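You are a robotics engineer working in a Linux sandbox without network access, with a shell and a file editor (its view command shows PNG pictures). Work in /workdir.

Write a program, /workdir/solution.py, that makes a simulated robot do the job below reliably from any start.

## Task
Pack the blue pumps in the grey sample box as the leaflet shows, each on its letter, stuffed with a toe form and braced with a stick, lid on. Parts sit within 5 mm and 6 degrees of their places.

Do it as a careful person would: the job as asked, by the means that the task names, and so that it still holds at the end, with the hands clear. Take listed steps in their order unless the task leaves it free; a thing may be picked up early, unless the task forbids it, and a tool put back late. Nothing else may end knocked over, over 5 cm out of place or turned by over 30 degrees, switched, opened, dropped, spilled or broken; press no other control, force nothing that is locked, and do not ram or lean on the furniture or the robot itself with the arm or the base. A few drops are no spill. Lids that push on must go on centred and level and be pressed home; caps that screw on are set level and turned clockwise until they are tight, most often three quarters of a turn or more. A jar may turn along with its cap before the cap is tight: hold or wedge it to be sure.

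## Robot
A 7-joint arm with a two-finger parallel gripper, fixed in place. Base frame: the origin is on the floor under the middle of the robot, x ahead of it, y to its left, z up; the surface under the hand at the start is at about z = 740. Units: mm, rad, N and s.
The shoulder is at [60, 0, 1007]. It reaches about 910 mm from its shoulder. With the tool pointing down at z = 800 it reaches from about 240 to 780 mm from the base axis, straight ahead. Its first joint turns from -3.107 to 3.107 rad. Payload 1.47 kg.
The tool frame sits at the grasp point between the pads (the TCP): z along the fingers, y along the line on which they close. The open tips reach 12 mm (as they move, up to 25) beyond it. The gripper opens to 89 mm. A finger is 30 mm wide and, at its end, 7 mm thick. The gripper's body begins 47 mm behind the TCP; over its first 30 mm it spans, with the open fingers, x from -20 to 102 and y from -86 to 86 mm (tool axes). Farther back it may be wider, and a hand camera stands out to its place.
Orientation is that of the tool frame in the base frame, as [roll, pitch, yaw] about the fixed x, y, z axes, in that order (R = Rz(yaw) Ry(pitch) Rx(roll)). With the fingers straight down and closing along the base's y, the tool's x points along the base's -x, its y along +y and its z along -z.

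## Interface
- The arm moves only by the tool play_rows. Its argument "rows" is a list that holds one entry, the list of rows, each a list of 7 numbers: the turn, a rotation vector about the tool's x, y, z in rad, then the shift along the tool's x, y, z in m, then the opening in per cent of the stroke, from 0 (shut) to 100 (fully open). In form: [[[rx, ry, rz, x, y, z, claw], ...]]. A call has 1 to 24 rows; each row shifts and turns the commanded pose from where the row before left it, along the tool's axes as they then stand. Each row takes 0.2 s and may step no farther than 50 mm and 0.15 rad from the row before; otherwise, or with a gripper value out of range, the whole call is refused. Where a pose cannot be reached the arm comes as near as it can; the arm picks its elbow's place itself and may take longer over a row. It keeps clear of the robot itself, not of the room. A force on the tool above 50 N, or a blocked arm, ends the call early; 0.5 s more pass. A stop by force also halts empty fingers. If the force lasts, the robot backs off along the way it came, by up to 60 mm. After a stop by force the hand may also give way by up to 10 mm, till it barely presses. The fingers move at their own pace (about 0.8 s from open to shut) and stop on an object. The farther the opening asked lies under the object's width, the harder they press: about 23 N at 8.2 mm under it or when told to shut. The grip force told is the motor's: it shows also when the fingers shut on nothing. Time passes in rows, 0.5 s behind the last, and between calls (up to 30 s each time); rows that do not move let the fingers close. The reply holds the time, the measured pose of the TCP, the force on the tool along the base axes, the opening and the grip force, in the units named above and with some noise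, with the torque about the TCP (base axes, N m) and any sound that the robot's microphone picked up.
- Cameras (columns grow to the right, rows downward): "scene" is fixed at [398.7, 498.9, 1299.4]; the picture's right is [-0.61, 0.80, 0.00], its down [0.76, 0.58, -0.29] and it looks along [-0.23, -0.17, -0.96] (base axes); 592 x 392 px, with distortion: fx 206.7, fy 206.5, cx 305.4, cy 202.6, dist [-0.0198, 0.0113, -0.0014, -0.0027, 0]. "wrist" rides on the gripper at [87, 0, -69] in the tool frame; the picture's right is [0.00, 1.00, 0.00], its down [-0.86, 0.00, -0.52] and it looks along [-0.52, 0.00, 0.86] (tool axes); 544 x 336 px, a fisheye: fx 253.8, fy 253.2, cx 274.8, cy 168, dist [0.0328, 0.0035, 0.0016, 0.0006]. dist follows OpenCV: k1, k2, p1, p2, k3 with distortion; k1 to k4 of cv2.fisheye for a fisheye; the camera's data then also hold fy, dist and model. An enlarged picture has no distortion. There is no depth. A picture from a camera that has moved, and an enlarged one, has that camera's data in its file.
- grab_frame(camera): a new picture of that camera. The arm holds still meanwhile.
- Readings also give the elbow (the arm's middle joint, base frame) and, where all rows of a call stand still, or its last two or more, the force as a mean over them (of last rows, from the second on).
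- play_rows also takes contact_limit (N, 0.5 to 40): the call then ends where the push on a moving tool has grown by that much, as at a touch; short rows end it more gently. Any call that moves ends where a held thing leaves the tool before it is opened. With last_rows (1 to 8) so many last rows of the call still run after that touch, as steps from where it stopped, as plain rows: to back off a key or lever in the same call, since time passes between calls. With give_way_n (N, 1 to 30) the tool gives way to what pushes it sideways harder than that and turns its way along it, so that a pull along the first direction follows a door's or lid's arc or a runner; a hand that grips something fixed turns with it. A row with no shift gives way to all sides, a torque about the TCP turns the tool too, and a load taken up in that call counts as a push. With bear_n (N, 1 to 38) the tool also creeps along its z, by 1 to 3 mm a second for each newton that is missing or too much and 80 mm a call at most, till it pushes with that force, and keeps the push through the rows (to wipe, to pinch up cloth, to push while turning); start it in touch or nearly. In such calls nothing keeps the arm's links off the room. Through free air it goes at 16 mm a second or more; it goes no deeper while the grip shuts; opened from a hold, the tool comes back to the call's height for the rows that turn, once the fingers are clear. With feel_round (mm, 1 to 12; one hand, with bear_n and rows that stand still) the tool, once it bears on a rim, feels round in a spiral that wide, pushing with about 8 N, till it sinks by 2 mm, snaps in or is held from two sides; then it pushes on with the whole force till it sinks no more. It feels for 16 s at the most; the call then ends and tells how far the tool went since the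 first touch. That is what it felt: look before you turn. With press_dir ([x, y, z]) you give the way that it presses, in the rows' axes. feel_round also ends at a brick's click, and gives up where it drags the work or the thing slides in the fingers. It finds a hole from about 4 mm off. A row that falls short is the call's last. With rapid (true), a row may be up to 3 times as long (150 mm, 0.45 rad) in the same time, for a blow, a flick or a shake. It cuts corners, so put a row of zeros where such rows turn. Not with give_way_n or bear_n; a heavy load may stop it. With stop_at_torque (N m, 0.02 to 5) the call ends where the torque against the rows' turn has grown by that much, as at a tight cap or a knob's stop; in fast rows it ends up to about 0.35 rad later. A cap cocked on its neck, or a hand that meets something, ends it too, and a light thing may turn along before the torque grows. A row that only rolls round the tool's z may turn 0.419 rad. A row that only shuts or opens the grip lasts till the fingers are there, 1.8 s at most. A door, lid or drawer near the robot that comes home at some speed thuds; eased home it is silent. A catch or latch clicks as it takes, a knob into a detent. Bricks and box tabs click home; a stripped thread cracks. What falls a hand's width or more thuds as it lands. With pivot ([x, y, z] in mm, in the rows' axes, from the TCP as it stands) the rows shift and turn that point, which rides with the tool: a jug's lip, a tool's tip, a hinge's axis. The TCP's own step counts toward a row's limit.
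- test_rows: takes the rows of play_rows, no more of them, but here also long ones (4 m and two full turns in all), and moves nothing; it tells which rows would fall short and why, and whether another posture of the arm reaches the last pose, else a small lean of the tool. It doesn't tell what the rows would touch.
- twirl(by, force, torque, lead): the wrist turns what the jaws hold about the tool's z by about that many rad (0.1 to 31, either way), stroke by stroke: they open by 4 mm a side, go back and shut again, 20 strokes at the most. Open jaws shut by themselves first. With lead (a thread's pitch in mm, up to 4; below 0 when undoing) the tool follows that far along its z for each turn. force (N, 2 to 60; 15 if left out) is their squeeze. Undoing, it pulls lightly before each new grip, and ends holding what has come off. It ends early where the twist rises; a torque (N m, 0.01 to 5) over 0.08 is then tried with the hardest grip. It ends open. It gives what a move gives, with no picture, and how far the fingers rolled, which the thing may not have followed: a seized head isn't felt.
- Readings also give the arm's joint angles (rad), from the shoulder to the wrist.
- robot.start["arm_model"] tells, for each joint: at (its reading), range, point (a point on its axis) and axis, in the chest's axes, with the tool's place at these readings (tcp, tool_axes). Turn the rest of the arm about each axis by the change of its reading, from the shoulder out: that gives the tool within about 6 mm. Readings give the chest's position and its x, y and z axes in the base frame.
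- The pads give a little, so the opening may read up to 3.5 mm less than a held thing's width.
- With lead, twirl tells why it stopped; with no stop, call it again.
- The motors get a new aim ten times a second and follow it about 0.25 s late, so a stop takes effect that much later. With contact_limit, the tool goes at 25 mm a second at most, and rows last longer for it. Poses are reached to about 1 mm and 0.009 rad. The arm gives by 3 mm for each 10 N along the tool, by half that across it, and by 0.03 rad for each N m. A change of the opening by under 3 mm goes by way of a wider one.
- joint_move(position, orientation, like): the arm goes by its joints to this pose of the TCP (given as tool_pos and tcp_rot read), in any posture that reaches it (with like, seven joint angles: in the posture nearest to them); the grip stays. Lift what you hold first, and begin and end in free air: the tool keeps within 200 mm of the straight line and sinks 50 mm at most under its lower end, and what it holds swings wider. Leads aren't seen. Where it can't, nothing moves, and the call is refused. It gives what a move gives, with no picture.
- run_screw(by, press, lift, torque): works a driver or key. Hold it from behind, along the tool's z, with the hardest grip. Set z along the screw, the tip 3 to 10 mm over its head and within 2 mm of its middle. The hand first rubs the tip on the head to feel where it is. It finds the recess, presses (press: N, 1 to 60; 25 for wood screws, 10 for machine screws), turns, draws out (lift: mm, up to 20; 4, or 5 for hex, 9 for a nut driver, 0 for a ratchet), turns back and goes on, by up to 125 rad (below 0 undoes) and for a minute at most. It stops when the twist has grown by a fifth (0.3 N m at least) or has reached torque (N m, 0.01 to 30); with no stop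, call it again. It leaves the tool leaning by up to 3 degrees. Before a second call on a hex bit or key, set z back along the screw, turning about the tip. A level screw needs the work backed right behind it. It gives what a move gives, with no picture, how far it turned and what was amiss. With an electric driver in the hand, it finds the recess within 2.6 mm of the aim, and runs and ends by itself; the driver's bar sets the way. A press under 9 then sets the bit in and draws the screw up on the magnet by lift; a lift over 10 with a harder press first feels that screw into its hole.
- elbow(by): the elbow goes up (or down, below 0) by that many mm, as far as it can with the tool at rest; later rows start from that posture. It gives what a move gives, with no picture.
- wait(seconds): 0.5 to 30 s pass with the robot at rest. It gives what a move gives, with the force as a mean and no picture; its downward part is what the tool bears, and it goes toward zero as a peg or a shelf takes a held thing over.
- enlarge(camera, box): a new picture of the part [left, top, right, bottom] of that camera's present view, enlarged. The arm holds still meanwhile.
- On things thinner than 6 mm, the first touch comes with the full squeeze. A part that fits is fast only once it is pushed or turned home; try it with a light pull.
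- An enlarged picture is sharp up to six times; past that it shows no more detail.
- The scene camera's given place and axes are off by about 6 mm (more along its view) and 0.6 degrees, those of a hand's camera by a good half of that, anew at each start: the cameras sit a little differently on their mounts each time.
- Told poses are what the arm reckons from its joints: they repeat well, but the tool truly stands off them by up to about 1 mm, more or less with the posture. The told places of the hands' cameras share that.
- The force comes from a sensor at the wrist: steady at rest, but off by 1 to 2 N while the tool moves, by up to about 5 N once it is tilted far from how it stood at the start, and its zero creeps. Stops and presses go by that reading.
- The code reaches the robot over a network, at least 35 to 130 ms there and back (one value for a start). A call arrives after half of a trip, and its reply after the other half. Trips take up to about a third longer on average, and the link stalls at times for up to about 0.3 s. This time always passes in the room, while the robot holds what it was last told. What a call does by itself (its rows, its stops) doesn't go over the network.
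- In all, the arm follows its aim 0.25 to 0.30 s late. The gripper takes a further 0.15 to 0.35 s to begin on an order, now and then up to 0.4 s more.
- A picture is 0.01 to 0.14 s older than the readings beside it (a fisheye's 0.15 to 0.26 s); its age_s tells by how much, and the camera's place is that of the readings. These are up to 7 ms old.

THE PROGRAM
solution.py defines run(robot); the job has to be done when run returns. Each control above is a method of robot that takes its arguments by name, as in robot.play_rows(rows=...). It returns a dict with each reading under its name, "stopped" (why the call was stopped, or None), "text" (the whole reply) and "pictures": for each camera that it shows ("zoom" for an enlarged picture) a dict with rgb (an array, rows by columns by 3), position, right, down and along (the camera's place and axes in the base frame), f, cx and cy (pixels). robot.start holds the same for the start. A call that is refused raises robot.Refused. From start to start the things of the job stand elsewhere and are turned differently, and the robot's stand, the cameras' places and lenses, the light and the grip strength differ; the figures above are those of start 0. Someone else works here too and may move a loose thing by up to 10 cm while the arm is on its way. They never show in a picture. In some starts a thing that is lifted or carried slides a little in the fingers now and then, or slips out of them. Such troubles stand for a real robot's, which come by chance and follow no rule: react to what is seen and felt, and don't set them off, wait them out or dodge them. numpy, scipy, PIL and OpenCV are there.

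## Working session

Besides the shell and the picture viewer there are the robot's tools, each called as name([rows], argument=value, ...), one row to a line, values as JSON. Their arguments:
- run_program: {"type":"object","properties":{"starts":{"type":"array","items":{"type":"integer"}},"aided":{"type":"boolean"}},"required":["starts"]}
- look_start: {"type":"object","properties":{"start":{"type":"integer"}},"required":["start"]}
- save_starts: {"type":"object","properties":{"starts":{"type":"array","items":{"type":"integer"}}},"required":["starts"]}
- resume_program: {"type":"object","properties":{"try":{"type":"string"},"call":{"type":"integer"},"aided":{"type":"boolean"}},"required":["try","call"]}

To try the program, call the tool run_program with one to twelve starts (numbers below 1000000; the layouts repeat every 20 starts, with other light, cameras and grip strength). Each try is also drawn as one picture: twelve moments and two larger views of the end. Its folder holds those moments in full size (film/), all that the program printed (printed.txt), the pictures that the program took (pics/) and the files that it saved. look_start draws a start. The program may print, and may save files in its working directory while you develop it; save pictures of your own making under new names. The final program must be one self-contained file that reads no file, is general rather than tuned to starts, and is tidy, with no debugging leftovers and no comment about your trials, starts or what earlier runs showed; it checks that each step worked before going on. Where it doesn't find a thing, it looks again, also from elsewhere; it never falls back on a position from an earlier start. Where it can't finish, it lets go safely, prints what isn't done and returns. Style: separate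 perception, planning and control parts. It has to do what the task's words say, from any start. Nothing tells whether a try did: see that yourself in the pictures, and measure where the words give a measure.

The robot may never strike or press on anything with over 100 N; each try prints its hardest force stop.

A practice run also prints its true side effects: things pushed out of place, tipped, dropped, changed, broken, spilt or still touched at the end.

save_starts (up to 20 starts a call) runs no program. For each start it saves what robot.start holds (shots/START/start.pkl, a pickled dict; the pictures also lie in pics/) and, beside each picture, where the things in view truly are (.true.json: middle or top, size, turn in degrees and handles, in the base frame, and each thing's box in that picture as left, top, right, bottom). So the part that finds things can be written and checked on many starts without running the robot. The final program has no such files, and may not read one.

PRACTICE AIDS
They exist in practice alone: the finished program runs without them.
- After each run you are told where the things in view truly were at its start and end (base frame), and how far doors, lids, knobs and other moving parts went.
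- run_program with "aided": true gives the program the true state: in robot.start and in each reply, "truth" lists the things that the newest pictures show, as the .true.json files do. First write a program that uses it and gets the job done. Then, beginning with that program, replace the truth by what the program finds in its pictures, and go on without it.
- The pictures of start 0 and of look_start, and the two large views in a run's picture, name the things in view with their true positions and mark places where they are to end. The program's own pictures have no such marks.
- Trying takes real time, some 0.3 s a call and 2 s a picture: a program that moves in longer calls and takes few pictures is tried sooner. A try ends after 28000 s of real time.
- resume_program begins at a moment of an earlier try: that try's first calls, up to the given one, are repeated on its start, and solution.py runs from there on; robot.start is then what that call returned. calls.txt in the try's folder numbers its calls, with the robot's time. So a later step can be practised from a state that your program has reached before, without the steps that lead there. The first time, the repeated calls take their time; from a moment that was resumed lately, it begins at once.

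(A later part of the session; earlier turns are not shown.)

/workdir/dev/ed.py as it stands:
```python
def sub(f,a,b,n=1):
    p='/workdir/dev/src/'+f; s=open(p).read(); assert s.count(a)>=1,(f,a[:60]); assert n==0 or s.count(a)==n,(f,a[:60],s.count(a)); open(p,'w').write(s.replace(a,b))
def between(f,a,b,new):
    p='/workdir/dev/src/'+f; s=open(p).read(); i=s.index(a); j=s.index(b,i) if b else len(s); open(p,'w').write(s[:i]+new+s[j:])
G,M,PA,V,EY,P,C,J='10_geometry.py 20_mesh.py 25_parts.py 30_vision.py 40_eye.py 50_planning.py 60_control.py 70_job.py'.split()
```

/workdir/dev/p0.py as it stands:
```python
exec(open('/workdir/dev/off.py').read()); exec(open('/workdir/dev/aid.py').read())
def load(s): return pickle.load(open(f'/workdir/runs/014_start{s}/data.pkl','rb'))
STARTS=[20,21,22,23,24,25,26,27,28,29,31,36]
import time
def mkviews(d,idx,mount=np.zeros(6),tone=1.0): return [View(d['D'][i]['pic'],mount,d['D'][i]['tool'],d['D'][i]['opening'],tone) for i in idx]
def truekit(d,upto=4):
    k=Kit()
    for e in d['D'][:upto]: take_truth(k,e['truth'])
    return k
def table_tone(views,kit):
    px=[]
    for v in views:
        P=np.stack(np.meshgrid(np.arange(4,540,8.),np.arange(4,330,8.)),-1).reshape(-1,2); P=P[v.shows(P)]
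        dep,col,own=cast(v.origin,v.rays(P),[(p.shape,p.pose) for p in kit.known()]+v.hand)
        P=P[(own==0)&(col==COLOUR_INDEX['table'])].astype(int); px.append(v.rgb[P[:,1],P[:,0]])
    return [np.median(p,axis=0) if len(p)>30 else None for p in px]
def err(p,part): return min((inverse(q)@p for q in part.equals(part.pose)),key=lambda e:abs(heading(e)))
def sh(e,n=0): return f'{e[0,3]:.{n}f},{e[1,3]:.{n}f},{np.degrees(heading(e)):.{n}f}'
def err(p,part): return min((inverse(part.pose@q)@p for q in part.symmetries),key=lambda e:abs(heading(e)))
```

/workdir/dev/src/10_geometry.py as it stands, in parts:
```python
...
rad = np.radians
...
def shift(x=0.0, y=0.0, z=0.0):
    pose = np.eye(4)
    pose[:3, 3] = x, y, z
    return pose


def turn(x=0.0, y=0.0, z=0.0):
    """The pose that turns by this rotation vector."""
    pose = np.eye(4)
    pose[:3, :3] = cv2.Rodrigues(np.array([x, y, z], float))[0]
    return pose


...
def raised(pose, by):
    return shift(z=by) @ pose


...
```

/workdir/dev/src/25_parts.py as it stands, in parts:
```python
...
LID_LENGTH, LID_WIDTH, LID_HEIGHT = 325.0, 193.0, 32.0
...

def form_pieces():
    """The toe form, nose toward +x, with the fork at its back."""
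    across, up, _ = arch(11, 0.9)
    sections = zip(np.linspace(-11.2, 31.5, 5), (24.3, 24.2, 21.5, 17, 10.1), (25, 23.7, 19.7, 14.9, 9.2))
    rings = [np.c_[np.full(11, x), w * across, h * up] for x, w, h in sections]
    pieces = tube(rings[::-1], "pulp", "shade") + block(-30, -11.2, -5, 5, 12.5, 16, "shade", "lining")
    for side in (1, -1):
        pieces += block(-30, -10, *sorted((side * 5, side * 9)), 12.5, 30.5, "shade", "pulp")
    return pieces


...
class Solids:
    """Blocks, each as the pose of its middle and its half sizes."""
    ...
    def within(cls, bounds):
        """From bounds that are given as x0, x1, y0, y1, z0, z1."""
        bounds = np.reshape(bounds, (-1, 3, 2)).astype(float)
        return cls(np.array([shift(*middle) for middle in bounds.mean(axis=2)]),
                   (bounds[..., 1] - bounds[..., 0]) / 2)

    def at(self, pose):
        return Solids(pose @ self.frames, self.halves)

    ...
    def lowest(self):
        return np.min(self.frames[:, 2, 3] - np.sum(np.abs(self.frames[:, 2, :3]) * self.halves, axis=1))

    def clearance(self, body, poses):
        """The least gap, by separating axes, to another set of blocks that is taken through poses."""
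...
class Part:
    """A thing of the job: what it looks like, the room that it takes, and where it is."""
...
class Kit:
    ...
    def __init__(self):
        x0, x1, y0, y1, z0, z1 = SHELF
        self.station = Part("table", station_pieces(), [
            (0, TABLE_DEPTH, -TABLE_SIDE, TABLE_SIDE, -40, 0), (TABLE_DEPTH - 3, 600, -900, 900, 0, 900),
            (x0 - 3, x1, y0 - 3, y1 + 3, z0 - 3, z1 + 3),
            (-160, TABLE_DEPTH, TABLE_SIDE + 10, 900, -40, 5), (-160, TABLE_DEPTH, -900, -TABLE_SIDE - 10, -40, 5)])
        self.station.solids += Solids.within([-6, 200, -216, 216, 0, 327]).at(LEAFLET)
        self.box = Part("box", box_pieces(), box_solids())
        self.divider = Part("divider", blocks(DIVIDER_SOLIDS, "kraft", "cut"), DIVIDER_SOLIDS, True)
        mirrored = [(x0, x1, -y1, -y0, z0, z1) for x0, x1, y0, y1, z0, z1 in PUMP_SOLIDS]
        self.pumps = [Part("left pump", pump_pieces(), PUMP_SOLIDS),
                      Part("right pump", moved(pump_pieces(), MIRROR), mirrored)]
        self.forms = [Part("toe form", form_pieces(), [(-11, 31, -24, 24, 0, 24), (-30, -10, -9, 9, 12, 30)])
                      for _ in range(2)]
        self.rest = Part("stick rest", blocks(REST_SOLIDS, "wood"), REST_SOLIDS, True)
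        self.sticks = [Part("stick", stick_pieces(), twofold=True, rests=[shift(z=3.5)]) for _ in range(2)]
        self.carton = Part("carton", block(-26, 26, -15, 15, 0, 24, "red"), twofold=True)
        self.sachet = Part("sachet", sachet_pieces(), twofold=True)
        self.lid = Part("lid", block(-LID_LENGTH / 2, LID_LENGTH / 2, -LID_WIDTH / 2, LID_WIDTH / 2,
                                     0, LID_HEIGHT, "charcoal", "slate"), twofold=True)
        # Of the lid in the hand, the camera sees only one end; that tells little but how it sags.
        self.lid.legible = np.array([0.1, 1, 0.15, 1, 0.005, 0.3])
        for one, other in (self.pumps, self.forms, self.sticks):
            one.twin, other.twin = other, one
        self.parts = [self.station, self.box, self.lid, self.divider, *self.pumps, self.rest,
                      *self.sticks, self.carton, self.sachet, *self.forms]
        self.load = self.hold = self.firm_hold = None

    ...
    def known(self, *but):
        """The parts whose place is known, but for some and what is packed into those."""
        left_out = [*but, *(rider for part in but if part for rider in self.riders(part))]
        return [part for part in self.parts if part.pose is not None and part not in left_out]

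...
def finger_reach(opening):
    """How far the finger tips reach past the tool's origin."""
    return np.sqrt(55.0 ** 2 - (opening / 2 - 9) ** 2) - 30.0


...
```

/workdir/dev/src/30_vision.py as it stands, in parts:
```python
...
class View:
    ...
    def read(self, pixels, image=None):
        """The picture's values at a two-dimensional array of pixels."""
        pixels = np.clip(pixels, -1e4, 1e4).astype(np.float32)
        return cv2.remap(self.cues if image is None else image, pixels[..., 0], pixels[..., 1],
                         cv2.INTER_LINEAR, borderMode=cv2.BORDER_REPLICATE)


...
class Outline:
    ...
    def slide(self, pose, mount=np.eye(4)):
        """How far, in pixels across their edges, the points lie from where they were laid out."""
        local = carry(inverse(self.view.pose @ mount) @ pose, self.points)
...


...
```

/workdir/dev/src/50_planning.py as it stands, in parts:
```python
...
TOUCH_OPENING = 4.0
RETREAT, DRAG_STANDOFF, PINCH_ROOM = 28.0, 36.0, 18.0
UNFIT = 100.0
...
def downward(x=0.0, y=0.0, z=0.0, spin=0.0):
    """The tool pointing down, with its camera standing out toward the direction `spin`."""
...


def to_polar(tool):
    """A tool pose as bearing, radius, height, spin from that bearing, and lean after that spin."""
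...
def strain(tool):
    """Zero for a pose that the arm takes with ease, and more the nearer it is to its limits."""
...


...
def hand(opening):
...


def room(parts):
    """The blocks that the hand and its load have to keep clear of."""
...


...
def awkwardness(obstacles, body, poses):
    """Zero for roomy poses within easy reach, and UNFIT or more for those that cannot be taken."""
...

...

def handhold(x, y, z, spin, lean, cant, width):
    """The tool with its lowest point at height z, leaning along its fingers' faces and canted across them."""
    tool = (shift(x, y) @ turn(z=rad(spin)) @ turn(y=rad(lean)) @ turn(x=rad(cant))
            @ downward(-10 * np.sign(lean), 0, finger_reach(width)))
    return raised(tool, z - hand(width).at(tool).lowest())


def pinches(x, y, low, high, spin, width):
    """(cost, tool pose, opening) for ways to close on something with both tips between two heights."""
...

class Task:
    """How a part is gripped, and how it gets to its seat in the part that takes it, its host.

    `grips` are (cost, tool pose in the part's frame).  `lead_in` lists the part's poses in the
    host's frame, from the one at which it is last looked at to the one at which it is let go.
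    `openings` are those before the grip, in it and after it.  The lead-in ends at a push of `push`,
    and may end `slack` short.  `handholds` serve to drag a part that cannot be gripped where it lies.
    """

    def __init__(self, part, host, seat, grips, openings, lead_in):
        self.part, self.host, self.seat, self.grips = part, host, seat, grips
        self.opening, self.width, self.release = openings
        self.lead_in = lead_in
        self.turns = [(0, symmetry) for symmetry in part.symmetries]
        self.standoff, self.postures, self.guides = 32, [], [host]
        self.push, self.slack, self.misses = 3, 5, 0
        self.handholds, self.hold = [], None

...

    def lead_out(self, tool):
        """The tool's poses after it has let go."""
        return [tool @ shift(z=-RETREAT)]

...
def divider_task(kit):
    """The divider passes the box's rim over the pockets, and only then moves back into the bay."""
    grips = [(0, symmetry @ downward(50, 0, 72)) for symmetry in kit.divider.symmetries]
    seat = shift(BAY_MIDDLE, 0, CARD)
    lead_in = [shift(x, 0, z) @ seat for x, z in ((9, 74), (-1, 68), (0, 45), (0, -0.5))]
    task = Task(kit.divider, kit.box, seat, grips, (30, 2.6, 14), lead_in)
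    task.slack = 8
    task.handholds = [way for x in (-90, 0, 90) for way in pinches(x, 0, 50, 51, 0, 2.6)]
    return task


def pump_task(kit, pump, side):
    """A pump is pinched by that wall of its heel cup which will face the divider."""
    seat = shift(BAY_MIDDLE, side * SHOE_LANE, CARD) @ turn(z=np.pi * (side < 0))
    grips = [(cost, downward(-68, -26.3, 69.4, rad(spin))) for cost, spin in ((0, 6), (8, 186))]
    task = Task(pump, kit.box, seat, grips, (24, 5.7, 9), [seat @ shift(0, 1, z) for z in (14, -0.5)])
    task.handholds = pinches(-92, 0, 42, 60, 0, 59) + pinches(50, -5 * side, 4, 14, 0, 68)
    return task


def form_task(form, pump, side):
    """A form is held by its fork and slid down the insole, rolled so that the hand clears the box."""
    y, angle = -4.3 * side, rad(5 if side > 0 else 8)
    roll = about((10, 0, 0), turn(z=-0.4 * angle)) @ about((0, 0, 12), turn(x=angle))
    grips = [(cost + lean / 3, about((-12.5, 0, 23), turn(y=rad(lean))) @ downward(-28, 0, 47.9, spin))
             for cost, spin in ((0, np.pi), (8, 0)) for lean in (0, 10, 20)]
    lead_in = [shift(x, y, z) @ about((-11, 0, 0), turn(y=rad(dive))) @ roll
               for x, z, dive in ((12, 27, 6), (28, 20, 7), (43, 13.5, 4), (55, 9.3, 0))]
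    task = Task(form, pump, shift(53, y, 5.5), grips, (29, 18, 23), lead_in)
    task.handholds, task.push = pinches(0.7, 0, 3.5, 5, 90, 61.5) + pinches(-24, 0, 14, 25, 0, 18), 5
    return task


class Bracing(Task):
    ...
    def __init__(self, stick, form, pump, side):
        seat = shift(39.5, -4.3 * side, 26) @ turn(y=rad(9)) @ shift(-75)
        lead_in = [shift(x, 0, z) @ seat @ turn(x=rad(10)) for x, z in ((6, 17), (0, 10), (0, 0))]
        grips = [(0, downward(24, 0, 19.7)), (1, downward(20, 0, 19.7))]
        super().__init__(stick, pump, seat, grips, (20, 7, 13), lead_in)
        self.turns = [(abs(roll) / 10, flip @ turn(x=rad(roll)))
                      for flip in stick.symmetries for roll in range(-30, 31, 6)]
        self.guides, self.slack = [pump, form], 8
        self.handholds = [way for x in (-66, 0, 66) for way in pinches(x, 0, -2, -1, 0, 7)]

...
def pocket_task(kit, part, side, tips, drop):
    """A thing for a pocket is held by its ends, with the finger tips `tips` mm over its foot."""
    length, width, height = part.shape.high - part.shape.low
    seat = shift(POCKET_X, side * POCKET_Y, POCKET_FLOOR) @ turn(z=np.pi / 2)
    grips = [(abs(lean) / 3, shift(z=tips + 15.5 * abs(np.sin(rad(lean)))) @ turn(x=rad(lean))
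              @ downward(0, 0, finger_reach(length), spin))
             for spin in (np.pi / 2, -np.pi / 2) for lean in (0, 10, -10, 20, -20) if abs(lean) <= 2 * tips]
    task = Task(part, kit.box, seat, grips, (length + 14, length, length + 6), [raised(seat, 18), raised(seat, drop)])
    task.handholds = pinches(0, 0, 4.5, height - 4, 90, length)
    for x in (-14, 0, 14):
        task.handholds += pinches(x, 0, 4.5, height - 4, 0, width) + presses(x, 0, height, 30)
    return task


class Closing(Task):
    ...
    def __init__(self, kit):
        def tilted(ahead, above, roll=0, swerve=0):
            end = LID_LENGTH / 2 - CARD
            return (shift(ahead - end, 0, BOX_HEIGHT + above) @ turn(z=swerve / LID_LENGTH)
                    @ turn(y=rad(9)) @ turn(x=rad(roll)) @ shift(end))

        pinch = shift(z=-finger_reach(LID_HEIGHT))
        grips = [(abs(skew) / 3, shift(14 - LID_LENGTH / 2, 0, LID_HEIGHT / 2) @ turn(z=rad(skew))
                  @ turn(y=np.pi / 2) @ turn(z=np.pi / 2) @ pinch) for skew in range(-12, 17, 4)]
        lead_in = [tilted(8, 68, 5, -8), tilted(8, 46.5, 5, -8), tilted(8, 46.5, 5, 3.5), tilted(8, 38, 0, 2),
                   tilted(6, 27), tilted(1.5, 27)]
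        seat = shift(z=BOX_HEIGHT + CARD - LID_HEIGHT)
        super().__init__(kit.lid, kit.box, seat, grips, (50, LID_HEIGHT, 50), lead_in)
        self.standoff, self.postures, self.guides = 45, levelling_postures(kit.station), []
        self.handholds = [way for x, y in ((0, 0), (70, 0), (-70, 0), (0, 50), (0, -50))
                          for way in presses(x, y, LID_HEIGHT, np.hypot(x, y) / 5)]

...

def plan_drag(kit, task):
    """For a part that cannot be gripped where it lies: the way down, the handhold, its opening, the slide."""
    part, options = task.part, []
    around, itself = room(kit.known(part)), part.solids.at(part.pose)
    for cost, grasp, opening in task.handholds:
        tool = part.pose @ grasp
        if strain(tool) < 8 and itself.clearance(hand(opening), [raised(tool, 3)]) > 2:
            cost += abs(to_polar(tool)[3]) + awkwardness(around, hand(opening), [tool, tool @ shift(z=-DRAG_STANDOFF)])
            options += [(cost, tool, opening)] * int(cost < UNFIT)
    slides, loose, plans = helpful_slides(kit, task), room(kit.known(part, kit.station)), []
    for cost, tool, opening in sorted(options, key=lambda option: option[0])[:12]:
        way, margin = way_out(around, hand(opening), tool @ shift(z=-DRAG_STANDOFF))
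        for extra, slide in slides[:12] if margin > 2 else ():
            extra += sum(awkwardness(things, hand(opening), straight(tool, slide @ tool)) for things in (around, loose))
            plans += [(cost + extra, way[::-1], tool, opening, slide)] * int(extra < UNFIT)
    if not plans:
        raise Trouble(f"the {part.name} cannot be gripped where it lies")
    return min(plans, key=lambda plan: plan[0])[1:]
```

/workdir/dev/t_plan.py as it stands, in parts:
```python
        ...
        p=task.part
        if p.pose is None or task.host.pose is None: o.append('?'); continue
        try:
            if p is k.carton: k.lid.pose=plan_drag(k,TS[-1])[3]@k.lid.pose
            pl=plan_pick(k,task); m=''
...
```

```bash
cd /workdir; python3 - <<'E'
exec(open('dev/ed.py').read())
between(P,'def handhold(','class Task:','')
sub(P,"[way for x in (-90, 0, 90) for way in pinches(x, 0, 50, 51, 0, 2.6)]","[(x, 0, 50, 0, 2.6) for x in (-90, 0, 90)]")
sub(P,"pinches(-92, 0, 42, 60, 0, 59) + pinches(50, -5 * side, 4, 14, 0, 68)","[(-92, 0, 42, 0, 59), (50, -5 * side, 4, 0, 68)]")
sub(P,"task.handholds, task.push = pinches(0.7, 0, 3.5, 5, 90, 61.5) + pinches(-24, 0, 14, 25, 0, 18), 5","task.handholds, task.push, task.slack = [(0.7, 0, 3.5, 90, 61.5), (-24, 0, 14, 0, 18)], 5, 6.5")
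sub(P,"[way for x in (-66, 0, 66) for way in pinches(x, 0, -2, -1, 0, 7)]","[(x, 0, -3, 0, 7) for x in (-66, 0, 66)]")
between(P,"    task.handholds = pinches(0, 0, 4.5","    return task",'''    task.handholds = [(0, 0, 4, 90, length), *((x, 0, 4, 0, width) for x in (-14, 0, 14))]
    task.tops = [(x, 0, height) for x in (-14, 0, 14)]
''')
between(P,"        self.handholds = [way for x, y in ((0, 0)","\n    def lead_out",'''        self.tops = [(x, y, LID_HEIGHT) for x, y in ((0, 0), (70, 0), (-70, 0), (0, 50), (0, -50))]
''')
sub(P,"self.handholds, self.hold = [], None","self.handholds, self.tops, self.hold = [], [], None")
sub(P,"`handholds` serve to drag a part that cannot be gripped where it lies.","A part that cannot be gripped where it lies is dragged by one of its\n    `handholds` (x, y, height of the tips, direction, width) or, failing that, by one of its `tops`.")
between(P,"def plan_drag(kit","    slides, loose, plans",'''def leaning(x, y, z, spin, lean, cant, width):
    """The tool with its lowest point at height z, leaning along its fingers' faces and canted across them."""
    tool = (shift(x, y) @ turn(z=rad(spin)) @ turn(y=rad(lean)) @ turn(x=rad(cant))
            @ downward(-10 * np.sign(lean), 0, finger_reach(width)))
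    return raised(tool, z - hand(width).at(tool).lowest())


def grasps(task):
    """(cost, tool pose in the part's frame, opening) for ways to pinch a part or to bear on it."""
    for x, y, z, spin, width in task.handholds:
        tip, inner = finger_reach(width), max(0, width / 2 - 4)
        pads = [Solids.within([-11, 11, side * inner, side * inner, tip - 30, tip - 4.5]) for side in (1, -1)]
        for flip, skew, lean, cant in itertools.product((0, 180), range(-20, 21, 10), range(-60, 61, 15), range(-21, 22, 7)):
            tool = leaning(x, y, z + abs(cant) / 7, spin + flip + skew, lean, cant, width)
            if all(task.part.solids.clearance(pad, [tool]) < 0 for pad in pads):
                yield (lean / 20) ** 2 + abs(skew) / 4 + abs(cant) / 3, tool, width + PINCH_ROOM
    for top, spin, lean, cant in itertools.product(task.tops, range(0, 360, 30), range(-40, 41, 20), (0, 20, -20)):
        cost = 30 + np.hypot(*top[:2]) / 5 + (abs(lean) + abs(cant)) / 3
        yield cost, leaning(*top, spin, lean, cant, TOUCH_OPENING), TOUCH_OPENING


def plan_drag(kit, task):
    """For a part that cannot be gripped where it lies: the way down, the grasp, its opening, the slide."""
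    part, around, options = task.part, room(kit.known(task.part)), []
    for cost, grasp, opening in grasps(task):
        tool, body = part.pose @ grasp, hand(opening)
        if strain(tool) < 8 and part.solids.clearance(body, [raised(grasp, 3)]) > 2:
            cost += abs(to_polar(tool)[3]) + awkwardness(around, body, [tool, tool @ shift(z=-DRAG_STANDOFF)])
            options += [(cost, tool, opening)] * int(cost < UNFIT)
''')
sub(PA,'''        self.forms = [Part("toe form", form_pieces(), [(-11, 31, -24, 24, 0, 24), (-30, -10, -9, 9, 12, 30)])
                      for _ in range(2)]''','''        self.forms = [Part("toe form", form_pieces(), FORM_SOLIDS) for _ in range(2)]''')
sub(PA,"def form_pieces():","FORM_SOLIDS = [(-30, -10, -9, 9, 12, 30), (-11, 12, -24, 24, 0, 24), (12, 22, -21, 21, 0, 19), (22, 31, -15, 15, 0, 11)]\n\n\ndef form_pieces():")
E
sed -i 's/^            if p is k.carton: k.lid.pose=plan_drag(k,TS\[-1\])\[3\]@k.lid.pose/            if p is k.carton and not helpful_slides(k,TS[-1]): k.move(k.box,plan_box_turn(k,TS[-1])[1]@k.box.pose)\n&/; s/if p.pose is None or task.host.pose is None:/if p.pose is None or any(g.pose is None for g in [task.host,*task.guides]):/' dev/t_plan.py; sed -i 's/o.append(f.{m}{c:.0f}\/{mg:.0f}.)/o.append(f"{m}{c:.0f}")/' dev/t_plan.py; python3 dev/t_plan.py 2>&1 | cut -c1-150
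```

```text
20 0 0 0 3 0 4 6 D[-54.  14.]L21w48:7 1 S0:6 11.9s
21 0 0 0 9 0 3 5 D[-64. 111.]L20w48:1 1 S-4:1 12.7s
22 0 0 0 D[-31.   8.]L20w36:3 0 3 5 D[-80.  46.]L61w70:4 1 S0:0 13.2s
23 0 0 0 11 0 3 5 D[-52.  90.]L33w48:4 1 S0:0 12.4s
24 0 1 0 3 0 3 3 D[-56.   0.]L45w70:3 1 S-4:3 11.9s
25 0 3 0 3 0 3 4 D[-43.  11.]L47w70:3 1 S-4:1 11.4s
26 0 0 0 10 0 4 5 D[-46.  80.]L17w48:8 1 S0:0 11.8s
27 0 0 0 D[-31.  -8.]L26w36:3 0 3 5 D[-65.  65.]L26w48:5 1 S0:4 14.0s
28 0 3 0 14 0 4 5 D[-40.  40.]L60w70:14 1 S0:4 10.9s
29 0 0 0 6 0 4 8 D[-80.   0.]L20w48:6 1 S8:3 11.9s
31 0 0 0 D[-11. -43.]L61w36:5 3 3 12 D[-34.  59.]L36w48:0 1 S0:0 13.2s
36 7 3 0 7 0 3 5 7 1 S0:0 7.1s
10 2 3 0 3 0 3 4 D[-66.  18.]L20w48:0 1 S-8:4 10.8s
12 0 0 0 6 0 0 2 D[-40.  69.]L14w48:3 1 S-8:3 11.3s
13 0 0 0 3 0 0 0 D[-48.  48.]L21w48:3 1 S0:1 10.1s
14 7 0 0 6 0 0 1 D[-31.   8.]L33w70:3 1 S-4:7 9.9s
15 0 0 0 0 ? 0 ? D[-28.  48.]L7w48:3 1 S-4:2 10.5s
17 0 0 0 14 0 0 1 D[-31.   8.]L33w70:8 1 S-8:3 10.5s
18 0 0 0 5 0 0 0 D[-40.  69.]L20w48:3 1 S-4:6 10.6s
19 0 0 0 3 0 0 1 D[-31.  31.]L7w48:0 1 S0:0 11.0s
```

```bash
cd /workdir; ls; ls dev dev/src; wc -l dev/src/*; cat dev/b.sh; cat dev/s.sh
```

```text
dev
pics
runs
shots
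solution.py
start0
dev:
aid.py
b.sh
ba.py
cal.pkl
cal_005.pkl
cam.py
e1.py
e2.py
e3.py
e4.py
ed.py
f_box.py
f_form.py
f_leaf.py
f_shoe.py
f_st.py
kin.py
lib0.py
log.py
m.py
mont.py
off.py
p0.py
pts_005.npy
r.py
ref.pkl
res.py
s.sh
shoe.npy
src
t1.py
t2.py
t_find.py
t_hold.py
t_hold2.py
t_lid.py
t_lid2.py
t_lidhold.py
t_plan.py
t_review.py
truth.txt
v
x1.py
x2.py
x3.py
x4.py
x5.py
x6.py
xb.py

dev/src:
10_geometry.py
20_mesh.py
25_parts.py
30_vision.py
40_eye.py
50_planning.py
60_control.py
70_job.py
   90 dev/src/10_geometry.py
   86 dev/src/20_mesh.py
  301 dev/src/25_parts.py
  472 dev/src/30_vision.py
  170 dev/src/40_eye.py
  435 dev/src/50_planning.py
   87 dev/src/60_control.py
  382 dev/src/70_job.py
 2023 total
#!/bin/bash
cd /workdir; cat dev/src/*.py "$@" > solution.py; python3 -c "import solution" && wc -l solution.py
#!/bin/bash
# summary of a batch: dev/s.sh 023
for d in /workdir/runs/$1_*; do echo "== $(basename $d)"; grep -E "PRINT|FAIL|CRASH|END|Error|NUDGE|TURN_BOX|SLIDE|MOVED" $d/log.txt | sed -E 's/Once more: //; s/PRINT //; s/: the force on the tool.*/ force/; s/; the comm.*//; s/  +/ /g' | cut -c1-${2:-100} | head -${3:-12}; done
```

```bash
cd /workdir; cat dev/src/70_job.py
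```

```text
# ======================================================================================
# The job
# ======================================================================================

ATTEMPTS = 7
SURVEYS = [[(250, 310), (190, 0), (250, -310)], [(150, -380), (240, -170), (240, 170), (150, 380)]]


class Packer:
    """Carries out the leaflet's steps and checks each of them."""

    def __init__(self, robot):
        self.arm, self.kit = Arm(robot), Kit()
        self.eye, self.ways_back = Eye(self.kit), {}

    # Moving

    def body(self):
        body = hand(self.arm.opening)
        return body + self.kit.load.solids.at(self.kit.hold) if self.kit.load else body

    def go(self, poses, **manner):
        if not self.arm.follow(poses, **manner):
            raise Trouble(self.arm.stopped)

    def creep(self, poses):
        self.go(poses, step=6, contact_limit=6)

    def rise(self, *ignored):
        way, _ = way_out(room(self.kit.known(self.kit.load, *ignored)), self.body(), self.arm.pose)
        self.creep(way)

    def travel(self, goal):
        first, *way = route(self.kit.station, self.body(), self.arm.pose, goal)
        self.creep([first])
        self.go(way)
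        self.arm.raise_elbow()
        self.creep([goal])

    # Looking

    def look(self):
        picture = self.arm.picture()
        if self.kit.load:
            self.kit.move(self.kit.load, self.arm.pose @ self.kit.hold)
        return self.eye.view(picture, self.arm.pose, self.arm.opening)

    def look_from(self, pose):
        self.travel(pose)
        return self.look()

    def scan(self, places):
        station = self.kit.station
        return [self.look_from(lookout(station, carry(station.pose, (x, y, 0)), 420)) for x, y in places]

    def find_table(self):
        start = to_polar(self.arm.pose)[0]
        for bearing in np.clip(start + np.array([0, -0.8, 0.8, -1.6, 1.6]), -2.0, 1.7):
            pose = overhead(carry(shift(*SHOULDER[:2]) @ turn(z=bearing), (440, 0, 0)), 440)
            self.arm.swing(pose, upright_posture(pose))
            view = self.look()
            if self.eye.find_table([view]):
                return view
        raise Trouble("the table is not to be seen")

    def survey(self):
        """Finds all the things, and how the camera sits on the hand."""
        kit, eye = self.kit, self.eye
        views = [self.find_table(), *self.scan(SURVEYS[0])]
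        for part in kit.parts[1:]:
            eye.locate(part, views)
            if part is kit.lid:
                eye.balance(views)
        for part in kit.parts:
            if part.pose is None:
                self.find(part)
        eye.tell_pumps_apart(views)
        eye.calibrate(views + self.views_of_box())

    def views_of_box(self):
        return [self.look_from(self.kit.box.pose @ downward(0, 0, 215, spin)) for spin in (0, np.pi)]

    def inspect_box(self):
        """Views of the box from two sides, after its pose was refitted to them."""
        box = self.kit.box
        before, views = box.pose, self.views_of_box()
        self.find(box, views[-1])
        if gap(before, box.pose)[0] > 25:
            views = self.views_of_box()
        self.eye.track(box, views)
        return views

    def find(self, part, view=None):
        """Looks for a part in the view at hand, then from above its last place, then everywhere."""
        if part.pose is not None:
            if view and self.eye.locate(part, [view], nearby=True):
                return
            above = raised(self.arm.pose, 130) if self.kit.load else lookout(self.kit.station, part.pose[:3, 3], 380)
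            if self.eye.locate(part, [self.look_from(above)], nearby=True):
                return
        for places in () if self.kit.load else SURVEYS:
            if self.eye.locate(part, self.scan(places)):
                return
        raise Trouble(f"the {part.name} is not to be seen")

    def confirm(self, part):
        """Checks from here that a part and its neighbours are still where the plan has them."""
        planned, here, view = part.pose, self.arm.pose, self.look()
        self.find(part, view)
        distance, angle = gap(planned, part.pose)
        if distance > 9 or angle > rad(9) or gap(here, self.arm.pose)[0] > 3:
            raise Trouble(f"the {part.name} is not where it was")
        loose = [other for other in self.kit.known(part, self.kit.station, self.kit.load) if not other.host]
        for other in self.eye.missed(view, loose):
            before = other.pose
            if self.eye.locate(other, [view], nearby=True) and gap(before, other.pose)[0] > 9:
                raise Trouble(f"the {other.name} is not where it was")
        return view

    # Handling

    def come_down(self, part, way, opening):
        """Follows a way down to a part, looking before and after; returns how far off the plan was."""
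        planned = part.pose
        self.arm.set_opening(opening)
        self.travel(way[0])
        self.confirm(part)
        self.creep([part.pose @ inverse(planned) @ pose for pose in way])
        view = self.look()
        if not any(self.eye.still_there(thing, view) for thing in [part, *self.kit.riders(part)]):
            raise Trouble(f"the {part.name} is not under the hand")
        return part.pose @ inverse(planned)

    def stroke(self, part, tool, slide):
        """Feels for a part's top with the finger tips, and slides them along while they bear on it."""
        self.creep([raised(tool, 12)])
        if self.arm.follow([raised(tool, -7)], step=2, contact_limit=3):
            raise Trouble(f"the {part.name} is not felt")
        self.arm.wipe(slide @ self.arm.pose, 4)

    def drag(self, task):
        """Slides a part, in a pinch or under the finger tips, to where it can be gripped."""
        arm, part = self.arm, task.part
        way, tool, opening, slide = plan_drag(self.kit, task)
        tool = self.come_down(part, way, opening) @ tool
        if opening == TOUCH_OPENING:
            self.stroke(part, tool, slide)
        else:
            self.creep([tool @ shift(z=-DRAG_STANDOFF), tool])
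            arm.set_opening(opening - PINCH_ROOM - 6)
            arm.follow([raised(tool, 3), raised(slide @ tool, 3), slide @ tool], step=6, contact_limit=10)
            arm.set_opening(opening)
            self.go([arm.pose @ shift(z=-DRAG_STANDOFF)], step=6)
        part.pose = slide @ part.pose
        self.rise()
        self.find(part)

    def turn_box(self, closing):
        """Takes the box by its wall and turns it a little toward the robot."""
        arm, box = self.arm, self.kit.box
        pinch, move = plan_box_turn(self.kit, closing)
        pinch = self.come_down(box, [raised(pinch, 45), raised(pinch, 30)], 18) @ pinch
        self.creep([pinch])
        arm.set_opening(0)
        if 1 < arm.opening < 4:
            self.go(straight(arm.pose, move @ arm.pose), step=4)
            self.kit.move(box, move @ box.pose)
        arm.set_opening(18)
        self.go([raised(arm.pose, 110)], step=12)
        self.find(box, self.look())

    def stage_lid(self, closing):
        """Slides the lid out over the table's edge, which also makes room behind it."""
        if plan_pick(self.kit, closing) is None:
            self.make_room(closing)

    def make_room(self, task):
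        if task.part is self.kit.lid and not helpful_slides(self.kit, task):
            self.turn_box(task)
        self.drag(task)

    def fetch(self, task):
        kit, arm, part = self.kit, self.arm, task.part
        drags = 0
        while (plan := plan_pick(kit, task)) is None:
            if (drags := drags + 1) > 3:
                raise Trouble(f"the {part.name} does not slide")
            self.make_room(task)
        grip, hold, way = plan
        if len(task.postures) and arm.pose[2, 2] < -0.3:
            self.find(part)
            for posture in task.postures:
                arm.swing(arm.pose_at(posture), posture)
        self.come_down(part, way, task.opening)
        tool = part.pose @ grip
        self.creep([tool @ shift(z=-task.standoff), tool])
        self.ways_back[part] = [*way, tool]
        self.close_on(task, hold)
        self.creep([raised(arm.pose, 16)])
        self.rise()

    def close_on(self, task, hold):
        self.arm.set_opening(0)
        self.kit.take(task.part, hold)
        task.hold = hold
        if not task.fills(self.arm.opening):
            raise Trouble(f"the fingers have not closed on the {task.part.name}")

    def sight_seat(self, task, view):
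        """Refits the load and what guides it."""
        if not self.eye.refit_load(view):
            raise Trouble(f"the {task.part.name} is not seen in the hand")
        for guide in task.guides:
            self.eye.track(guide, [view])
        if task.part is self.kit.lid and not self.eye.still_there(task.host, view, SHADED_BOX, 8):
            self.find(task.host)
            raise Trouble("the box is not where it was")

    def deliver(self, task):
        kit, arm = self.kit, self.arm
        self.travel(aloft(self.body(), task.tool_path(kit.hold)[0]))
        self.sight_seat(task, self.look() if task.part is kit.lid else self.confirm(kit.box))
        first = task.tool_path(kit.hold)[0]
        self.creep([aloft(self.body(), first), first])
        self.sight_seat(task, self.look())
        path = task.tool_path(kit.hold)
        arm.follow(path, step=2, contact_limit=task.push)
        if gap(arm.pose, path[-1])[0] > task.slack:
            self.go([pose for pose in path[:0:-1] if pose[2, 3] > arm.pose[2, 3]] + path[:1], step=4)
            task.misses += 1
            raise Trouble(f"the {task.part.name} does not go in")
        arm.set_opening(task.release)
        kit.put(task.host, task.host.pose @ task.seat)
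        self.go(task.lead_out(arm.pose), step=5)
        self.rise()

    def take_back(self, task):
        """Grips a part that sits badly and draws it out the way it went in."""
        tool = task.part.pose @ inverse(task.hold)
        way = [*task.lead_out(tool), tool]
        self.arm.set_opening(task.release + 3)
        self.travel(aloft(self.body(), way[0]))
        self.creep(way)
        self.close_on(task, task.hold)
        self.go(task.tool_path(task.hold)[-2::-1], step=4)

    def seated(self, task, views):
        return self.eye.track(task.part, views, (3, 3, 1, 0.02, 0.02, 0.05)) and task.in_place()

    def verify(self, task):
        """Makes sure that a part is in its place; if it is not, prepares for putting it there anew."""
        kit, part = self.kit, task.part
        if self.seated(task, [self.look()]):
            return
        views = self.inspect_box()
        if not self.eye.find_near(part, task.host.pose @ task.seat, views):
            self.seek_lost(part)
            raise Trouble(f"the {part.name} is not in the box")
        if not task.in_place():
            self.take_back(task)
            raise Trouble(f"the {part.name} sits badly")

    def seek_lost(self, part):
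        """Looks on the table for a part that has fallen."""
        host, pose = part.host, part.pose
        part.host, part.pose = None, shift(*pose[:2, 3], TABLE) @ turn(z=heading(pose)) @ part.rests[0]
        try:
            self.find(part)
        except Trouble:
            part.host, part.pose = host, pose
            raise

    def press_home(self):
        """Presses on the lid's middle if it is down on the box; tells whether it is."""
        arm, reach = self.arm, finger_reach(TOUCH_OPENING)
        tool = shift(*carry(self.kit.lid.pose, LID_HEIGHT * UP)) @ downward(0, 0, reach, heading(self.kit.station.pose))
        home = at_height(tool, TABLE + BOX_HEIGHT + CARD + reach)
        self.travel(raised(home, 60))
        felt = not arm.follow([raised(home, 35), raised(home, -5)], step=2, contact_limit=3)
        down = felt and arm.pose[2, 3] < home[2, 3] + 3
        if down:
            arm.wipe(arm.pose, 12)
        self.go([raised(home, 100)], step=15)
        return down

    def nudge_lid(self, across, stroke):
        start, end, from_top = plan_nudge(self.kit, across, stroke)
        self.travel(raised(start, 60))
        if from_top:
            self.stroke(self.kit.lid, start, end @ inverse(start))
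        else:
            self.creep([start])
            self.arm.follow([end], step=2, contact_limit=8)
            self.go([start], step=8)
        self.go([raised(start, 60)], step=12)

    def press_lid(self, task):
        """Nudges the lid off the box's rim if it rides there, and presses it home."""
        kit = self.kit
        self.arm.set_opening(TOUCH_OPENING)
        for nudge in (0, 7), (0, 7), (1, 5), (-1, 10), (0, 10), (1, 12):
            if not self.eye.find_lid_on_box(self.look_from(lookout(kit.station, kit.box.pose[:3, 3], 400))):
                self.seek_lost(kit.lid)
                raise Trouble("the lid is not on the box")
            if kit.lid.pose[2, 3] < TABLE + task.seat[2, 3] + 7 and self.press_home():
                return
            self.nudge_lid(*nudge)
        raise Trouble("the lid does not go down")

    def back_off(self, task):
        """Gets clear after a trouble, and looks for the load if it has left the fingers."""
        kit, arm = self.kit, self.arm
        lost = kit.load is not None and not task.fills(arm.opening)
        if lost:
            arm.set_opening(max(task.release, arm.opening + 6))
            pose = arm.pose @ kit.hold
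            over_seat = np.linalg.norm((pose - task.host.pose @ task.seat)[:2, 3]) < 60
            kit.put(task.host if over_seat else None, pose)
        self.rise(*[task.part] * lost)
        if lost and not task.part.host:
            self.seek_lost(task.part)

    def insist(self, step, task):
        for attempt in range(ATTEMPTS):
            try:
                if attempt:
                    self.back_off(task)
                return step(task)
            except Trouble as trouble:
                print(f"Once more: {trouble}.")
        raise Trouble(f"the {task.part.name} is not packed")

    def put_in(self, task):
        if not task.part.host:
            if not self.kit.load:
                self.fetch(task)
            self.deliver(task)
        if task.part is self.kit.lid:
            self.press_lid(task)
        else:
            self.verify(task)

    def review(self, tasks):
        """Checks once more, before the lid hides it, all that is in the box."""
        views = self.inspect_box()
        for task in tasks:
            if not self.seated(task, views):
                self.insist(self.put_in, task)

    def pack(self):
        self.survey()
        *fillings, closing = packing_order(self.kit)
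        for task in fillings:
            if task.part is self.kit.carton:
                self.insist(self.stage_lid, closing)
            self.insist(self.put_in, task)
        self.review(fillings)
        self.insist(self.put_in, closing)

    def give_up(self):
        """Sets down what the hand holds where it was taken from, and gets clear."""
        kit, arm = self.kit, self.arm
        if kit.load:
            way = self.ways_back[kit.load]
            self.travel(way[0])
            arm.follow(way, step=4, contact_limit=5)
            arm.set_opening(arm.opening + 14)
            kit.put(None, arm.pose @ kit.hold)
            self.go([way[-2]], step=5)
        self.rise()


def run(robot):
    packer = Packer(robot)
    try:
        packer.pack()
    except Trouble as trouble:
        kit = packer.kit
        left = [part.name for part in kit.parts[2:] if not part.host and part is not kit.rest]
        print(f"Not done: {trouble}. Still out of the box: {', '.join(left) or 'nothing'}.")
        with contextlib.suppress(Trouble):
            packer.give_up()
```

```bash
cd /workdir; dev/b.sh dev/log.py; cat dev/log.py | head -120
```

```text
2125 solution.py
# ---- dev logging (monkeypatch)
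exec(open('/workdir/dev/aid.py').read())
import pickle,traceback,time as _t
class LG: f=None; P=None; T=None; D=[]; depth=0; n=0
def log(*a):
    LG.f.write(f"[{LG.P.arm.reply['time']:.0f}|{LG.n}] "+' '.join(map(str,a))+'\n'); LG.f.flush()
def terr(part,pose=None):
    pose=part.pose if pose is None else pose
    c=[q for q in LG.T.parts if q.name==part.name and q.pose is not None]
    if not c or pose is None: return '-'
    q=min(c,key=lambda q:gap(q.pose,pose)[0]); e=min((inverse(q.pose@s)@pose for s in part.symmetries),key=lambda e:abs(heading(e)))
    return f"({e[0,3]:.1f},{e[1,3]:.1f},{e[2,3]:.1f},{np.degrees(heading(e)):.1f}|t{np.degrees(tilt(pose)):.0f}/{q.truth.get('tilt')})"
_note=Arm._note
NAMES={'divider':'box divider','left pump':'left blue pump','right pump':'right blue pump','toe form':'pulp toe form','stick':'shoe stick','carton':'heel tip carton','sachet':'drying sachet','lid':'sample box lid'}
LG.rel=None; LG.W={}
def watch(arm,T):
    k=LG.P.kit; held=None
    if k.load:
        c=carry(arm.pose@k.hold,k.load.shape.middle); C=[t for t in T if t['name']==NAMES[k.load.name]]
        if C:
            held=min(C,key=lambda t:np.linalg.norm(c-t['centre'])); rel=carry(inverse(arm.pose),held['centre'])
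            if LG.rel is not None and np.linalg.norm(rel-LG.rel)>2.5: log('  SLIDE',k.load.name,rel-LG.rel,'at',carry(inverse(k.station.pose),held['centre']).round(),'tilt',held.get('tilt'))
            LG.rel=rel
    else: LG.rel=None
    for t in T:
        if t is held or sum(u['name']==t['name'] for u in T)>1 or t['name'] in('pulp toe form','shoe stick'): LG.W.pop(t['name'],0); continue
        o=LG.W.get(t['name']); c=np.array(t['centre'],float); LG.W[t['name']]=c
        if o is not None and np.linalg.norm(c-o)>8: log('  MOVED',t['name'],c-o,'tilt',t.get('tilt'))
def note(s,r):
    _note(s,r); LG.n+=1
    if LG.P and 'truth' in r: watch(s,r['truth'])
    if s.stopped and LG.P: log('  STOP',s.stopped[11:58],'F',s.force,'w',s.opening)
def picture(s):
    r=LG.r=s.robot.grab_frame(camera='wrist'); LG.n+=1
    if 'truth' in r:
        for p in LG.T.parts[1:]:
            if sum(t['name']==getattr(p,'truth',{}).get('name') for t in r['truth'])==2: p.pose=None
        take_truth(LG.T,r['truth'])
    return r['pictures']['wrist']
Arm._note=note; Arm.picture=picture
_fo=Arm.follow
def fo(s,poses,step=48.0,**o):
    r=_fo(s,poses,step,**o); d,a=gap(s.pose,poses[-1])
    if r and (d>2.5 or a>.02) and 'bear_n' not in o: log(f'  short {d:.1f} {a:.3f} q',np.degrees(s.joints).round().astype(int))
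    return r
Arm.follow=fo
_so=Arm.set_opening
def so(s,o):
    _so(s,o)
    if o==0: log('  shut',s.opening)
Arm.set_opening=so
_look=Packer.look
def look(s):
    v=_look(s); k=s.kit
    LG.D.append(dict(pic=LG.r['pictures']['wrist'],tool=s.arm.pose.copy(),opening=s.arm.opening,truth=LG.r.get('truth'),n=LG.n,poses=[p.pose for p in k.parts],hosts=[k.parts.index(p.host) if p.host else None for p in k.parts],load=k.parts.index(k.load) if k.load else None,hold=k.hold,mount=s.eye.mount,tone=s.eye.tone))
    return v
Packer.look=look
_fit=fit
def fit(views,guess,others):
    g=_fit(views,guess,others); LG.G.append(g); return g
LG.G=[]
def wrap_eye(name):
    f=getattr(Eye,name)
    def g(s,*a,**k):
        LG.G=[]; h=s.kit.hold; x=''; r=f(s,*a,**k); p=s.kit.load if name=='refit_load' else s.kit.lid if name=='find_lid_on_box' else a[0]
        b=max(LG.G,key=lambda g:g.merit)
        if name=='refit_load': x=f'dh {(s.kit.hold[:3,3]-h[:3,3])} {np.degrees(rotation_vector(s.kit.hold@inverse(h)))}'
        if name=='still_there': x='fit'+terr(p,b.pose)
        if len(LG.D)>6 or not r: log(f'  #{len(LG.D)-1}',name[:5],p.name,'OK' if r else 'FAIL',f'm{b.merit:.2f} n{b.seen:.0f} c{b.colour:.2f}',terr(p),x)
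        return r
    setattr(Eye,name,g)
for n_ in ('find_near','locate','track','refit_load','still_there','find_lid_on_box'): wrap_eye(n_)
def wrap_job(name,after=None):
    f=getattr(Packer,name)
    def g(s,*a,**k):
        t=a[0] if a and isinstance(a[0],Task) else None
        if not after: log(name.upper(),t.part.name if t else '')
        try: return f(s,*a,**k)
        finally:
            if after: log(name.upper(),after(s,t))
    setattr(Packer,name,g)
def true_misfit(s,t):
    def tr(p):
        c=[q for q in LG.T.parts if q.name==p.name and q.pose is not None]
        return min(c,key=lambda q:gap(q.pose,p.pose)[0]).pose if c else p.pose
    seat=tr(t.host)@t.seat; e=inverse(seat)@t.part.nearest(tr(t.part),seat); m=inverse(t.host.pose@t.seat)@t.part.nearest(t.part.pose,t.host.pose@t.seat)
    return f'{t.part.name} est {m[:3,3]} {np.degrees(heading(m)):.1f} true {e[:3,3]} {np.degrees(heading(e)):.1f}'
for n_ in ('drag','fetch','deliver','press_lid','turn_box','nudge_lid','take_back','review','give_up'): wrap_job(n_)
wrap_job('seated',true_misfit)
wrap_job('survey',lambda s,t:' '.join(p.name[:7]+terr(p).split('|')[0] for p in s.kit.parts[1:]))
_init=Packer.__init__
def init(s,r): _init(s,r); LG.P=s
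Packer.__init__=init
_run=run
def run(robot):
    global print
    LG.f=open('log.txt','w'); LG.T=Kit(); LG.D=[]; LG.n=-1; LG.P=None
    print=lambda *a: log('PRINT',' '.join(map(str,a))[:90])
    try: _run(robot)
    except Exception: log('CRASH',traceback.format_exc()[-900:])
    finally:
        log('END cpu',round(_t.process_time())); pickle.dump(LG.D,open('data.pkl','wb'))
```

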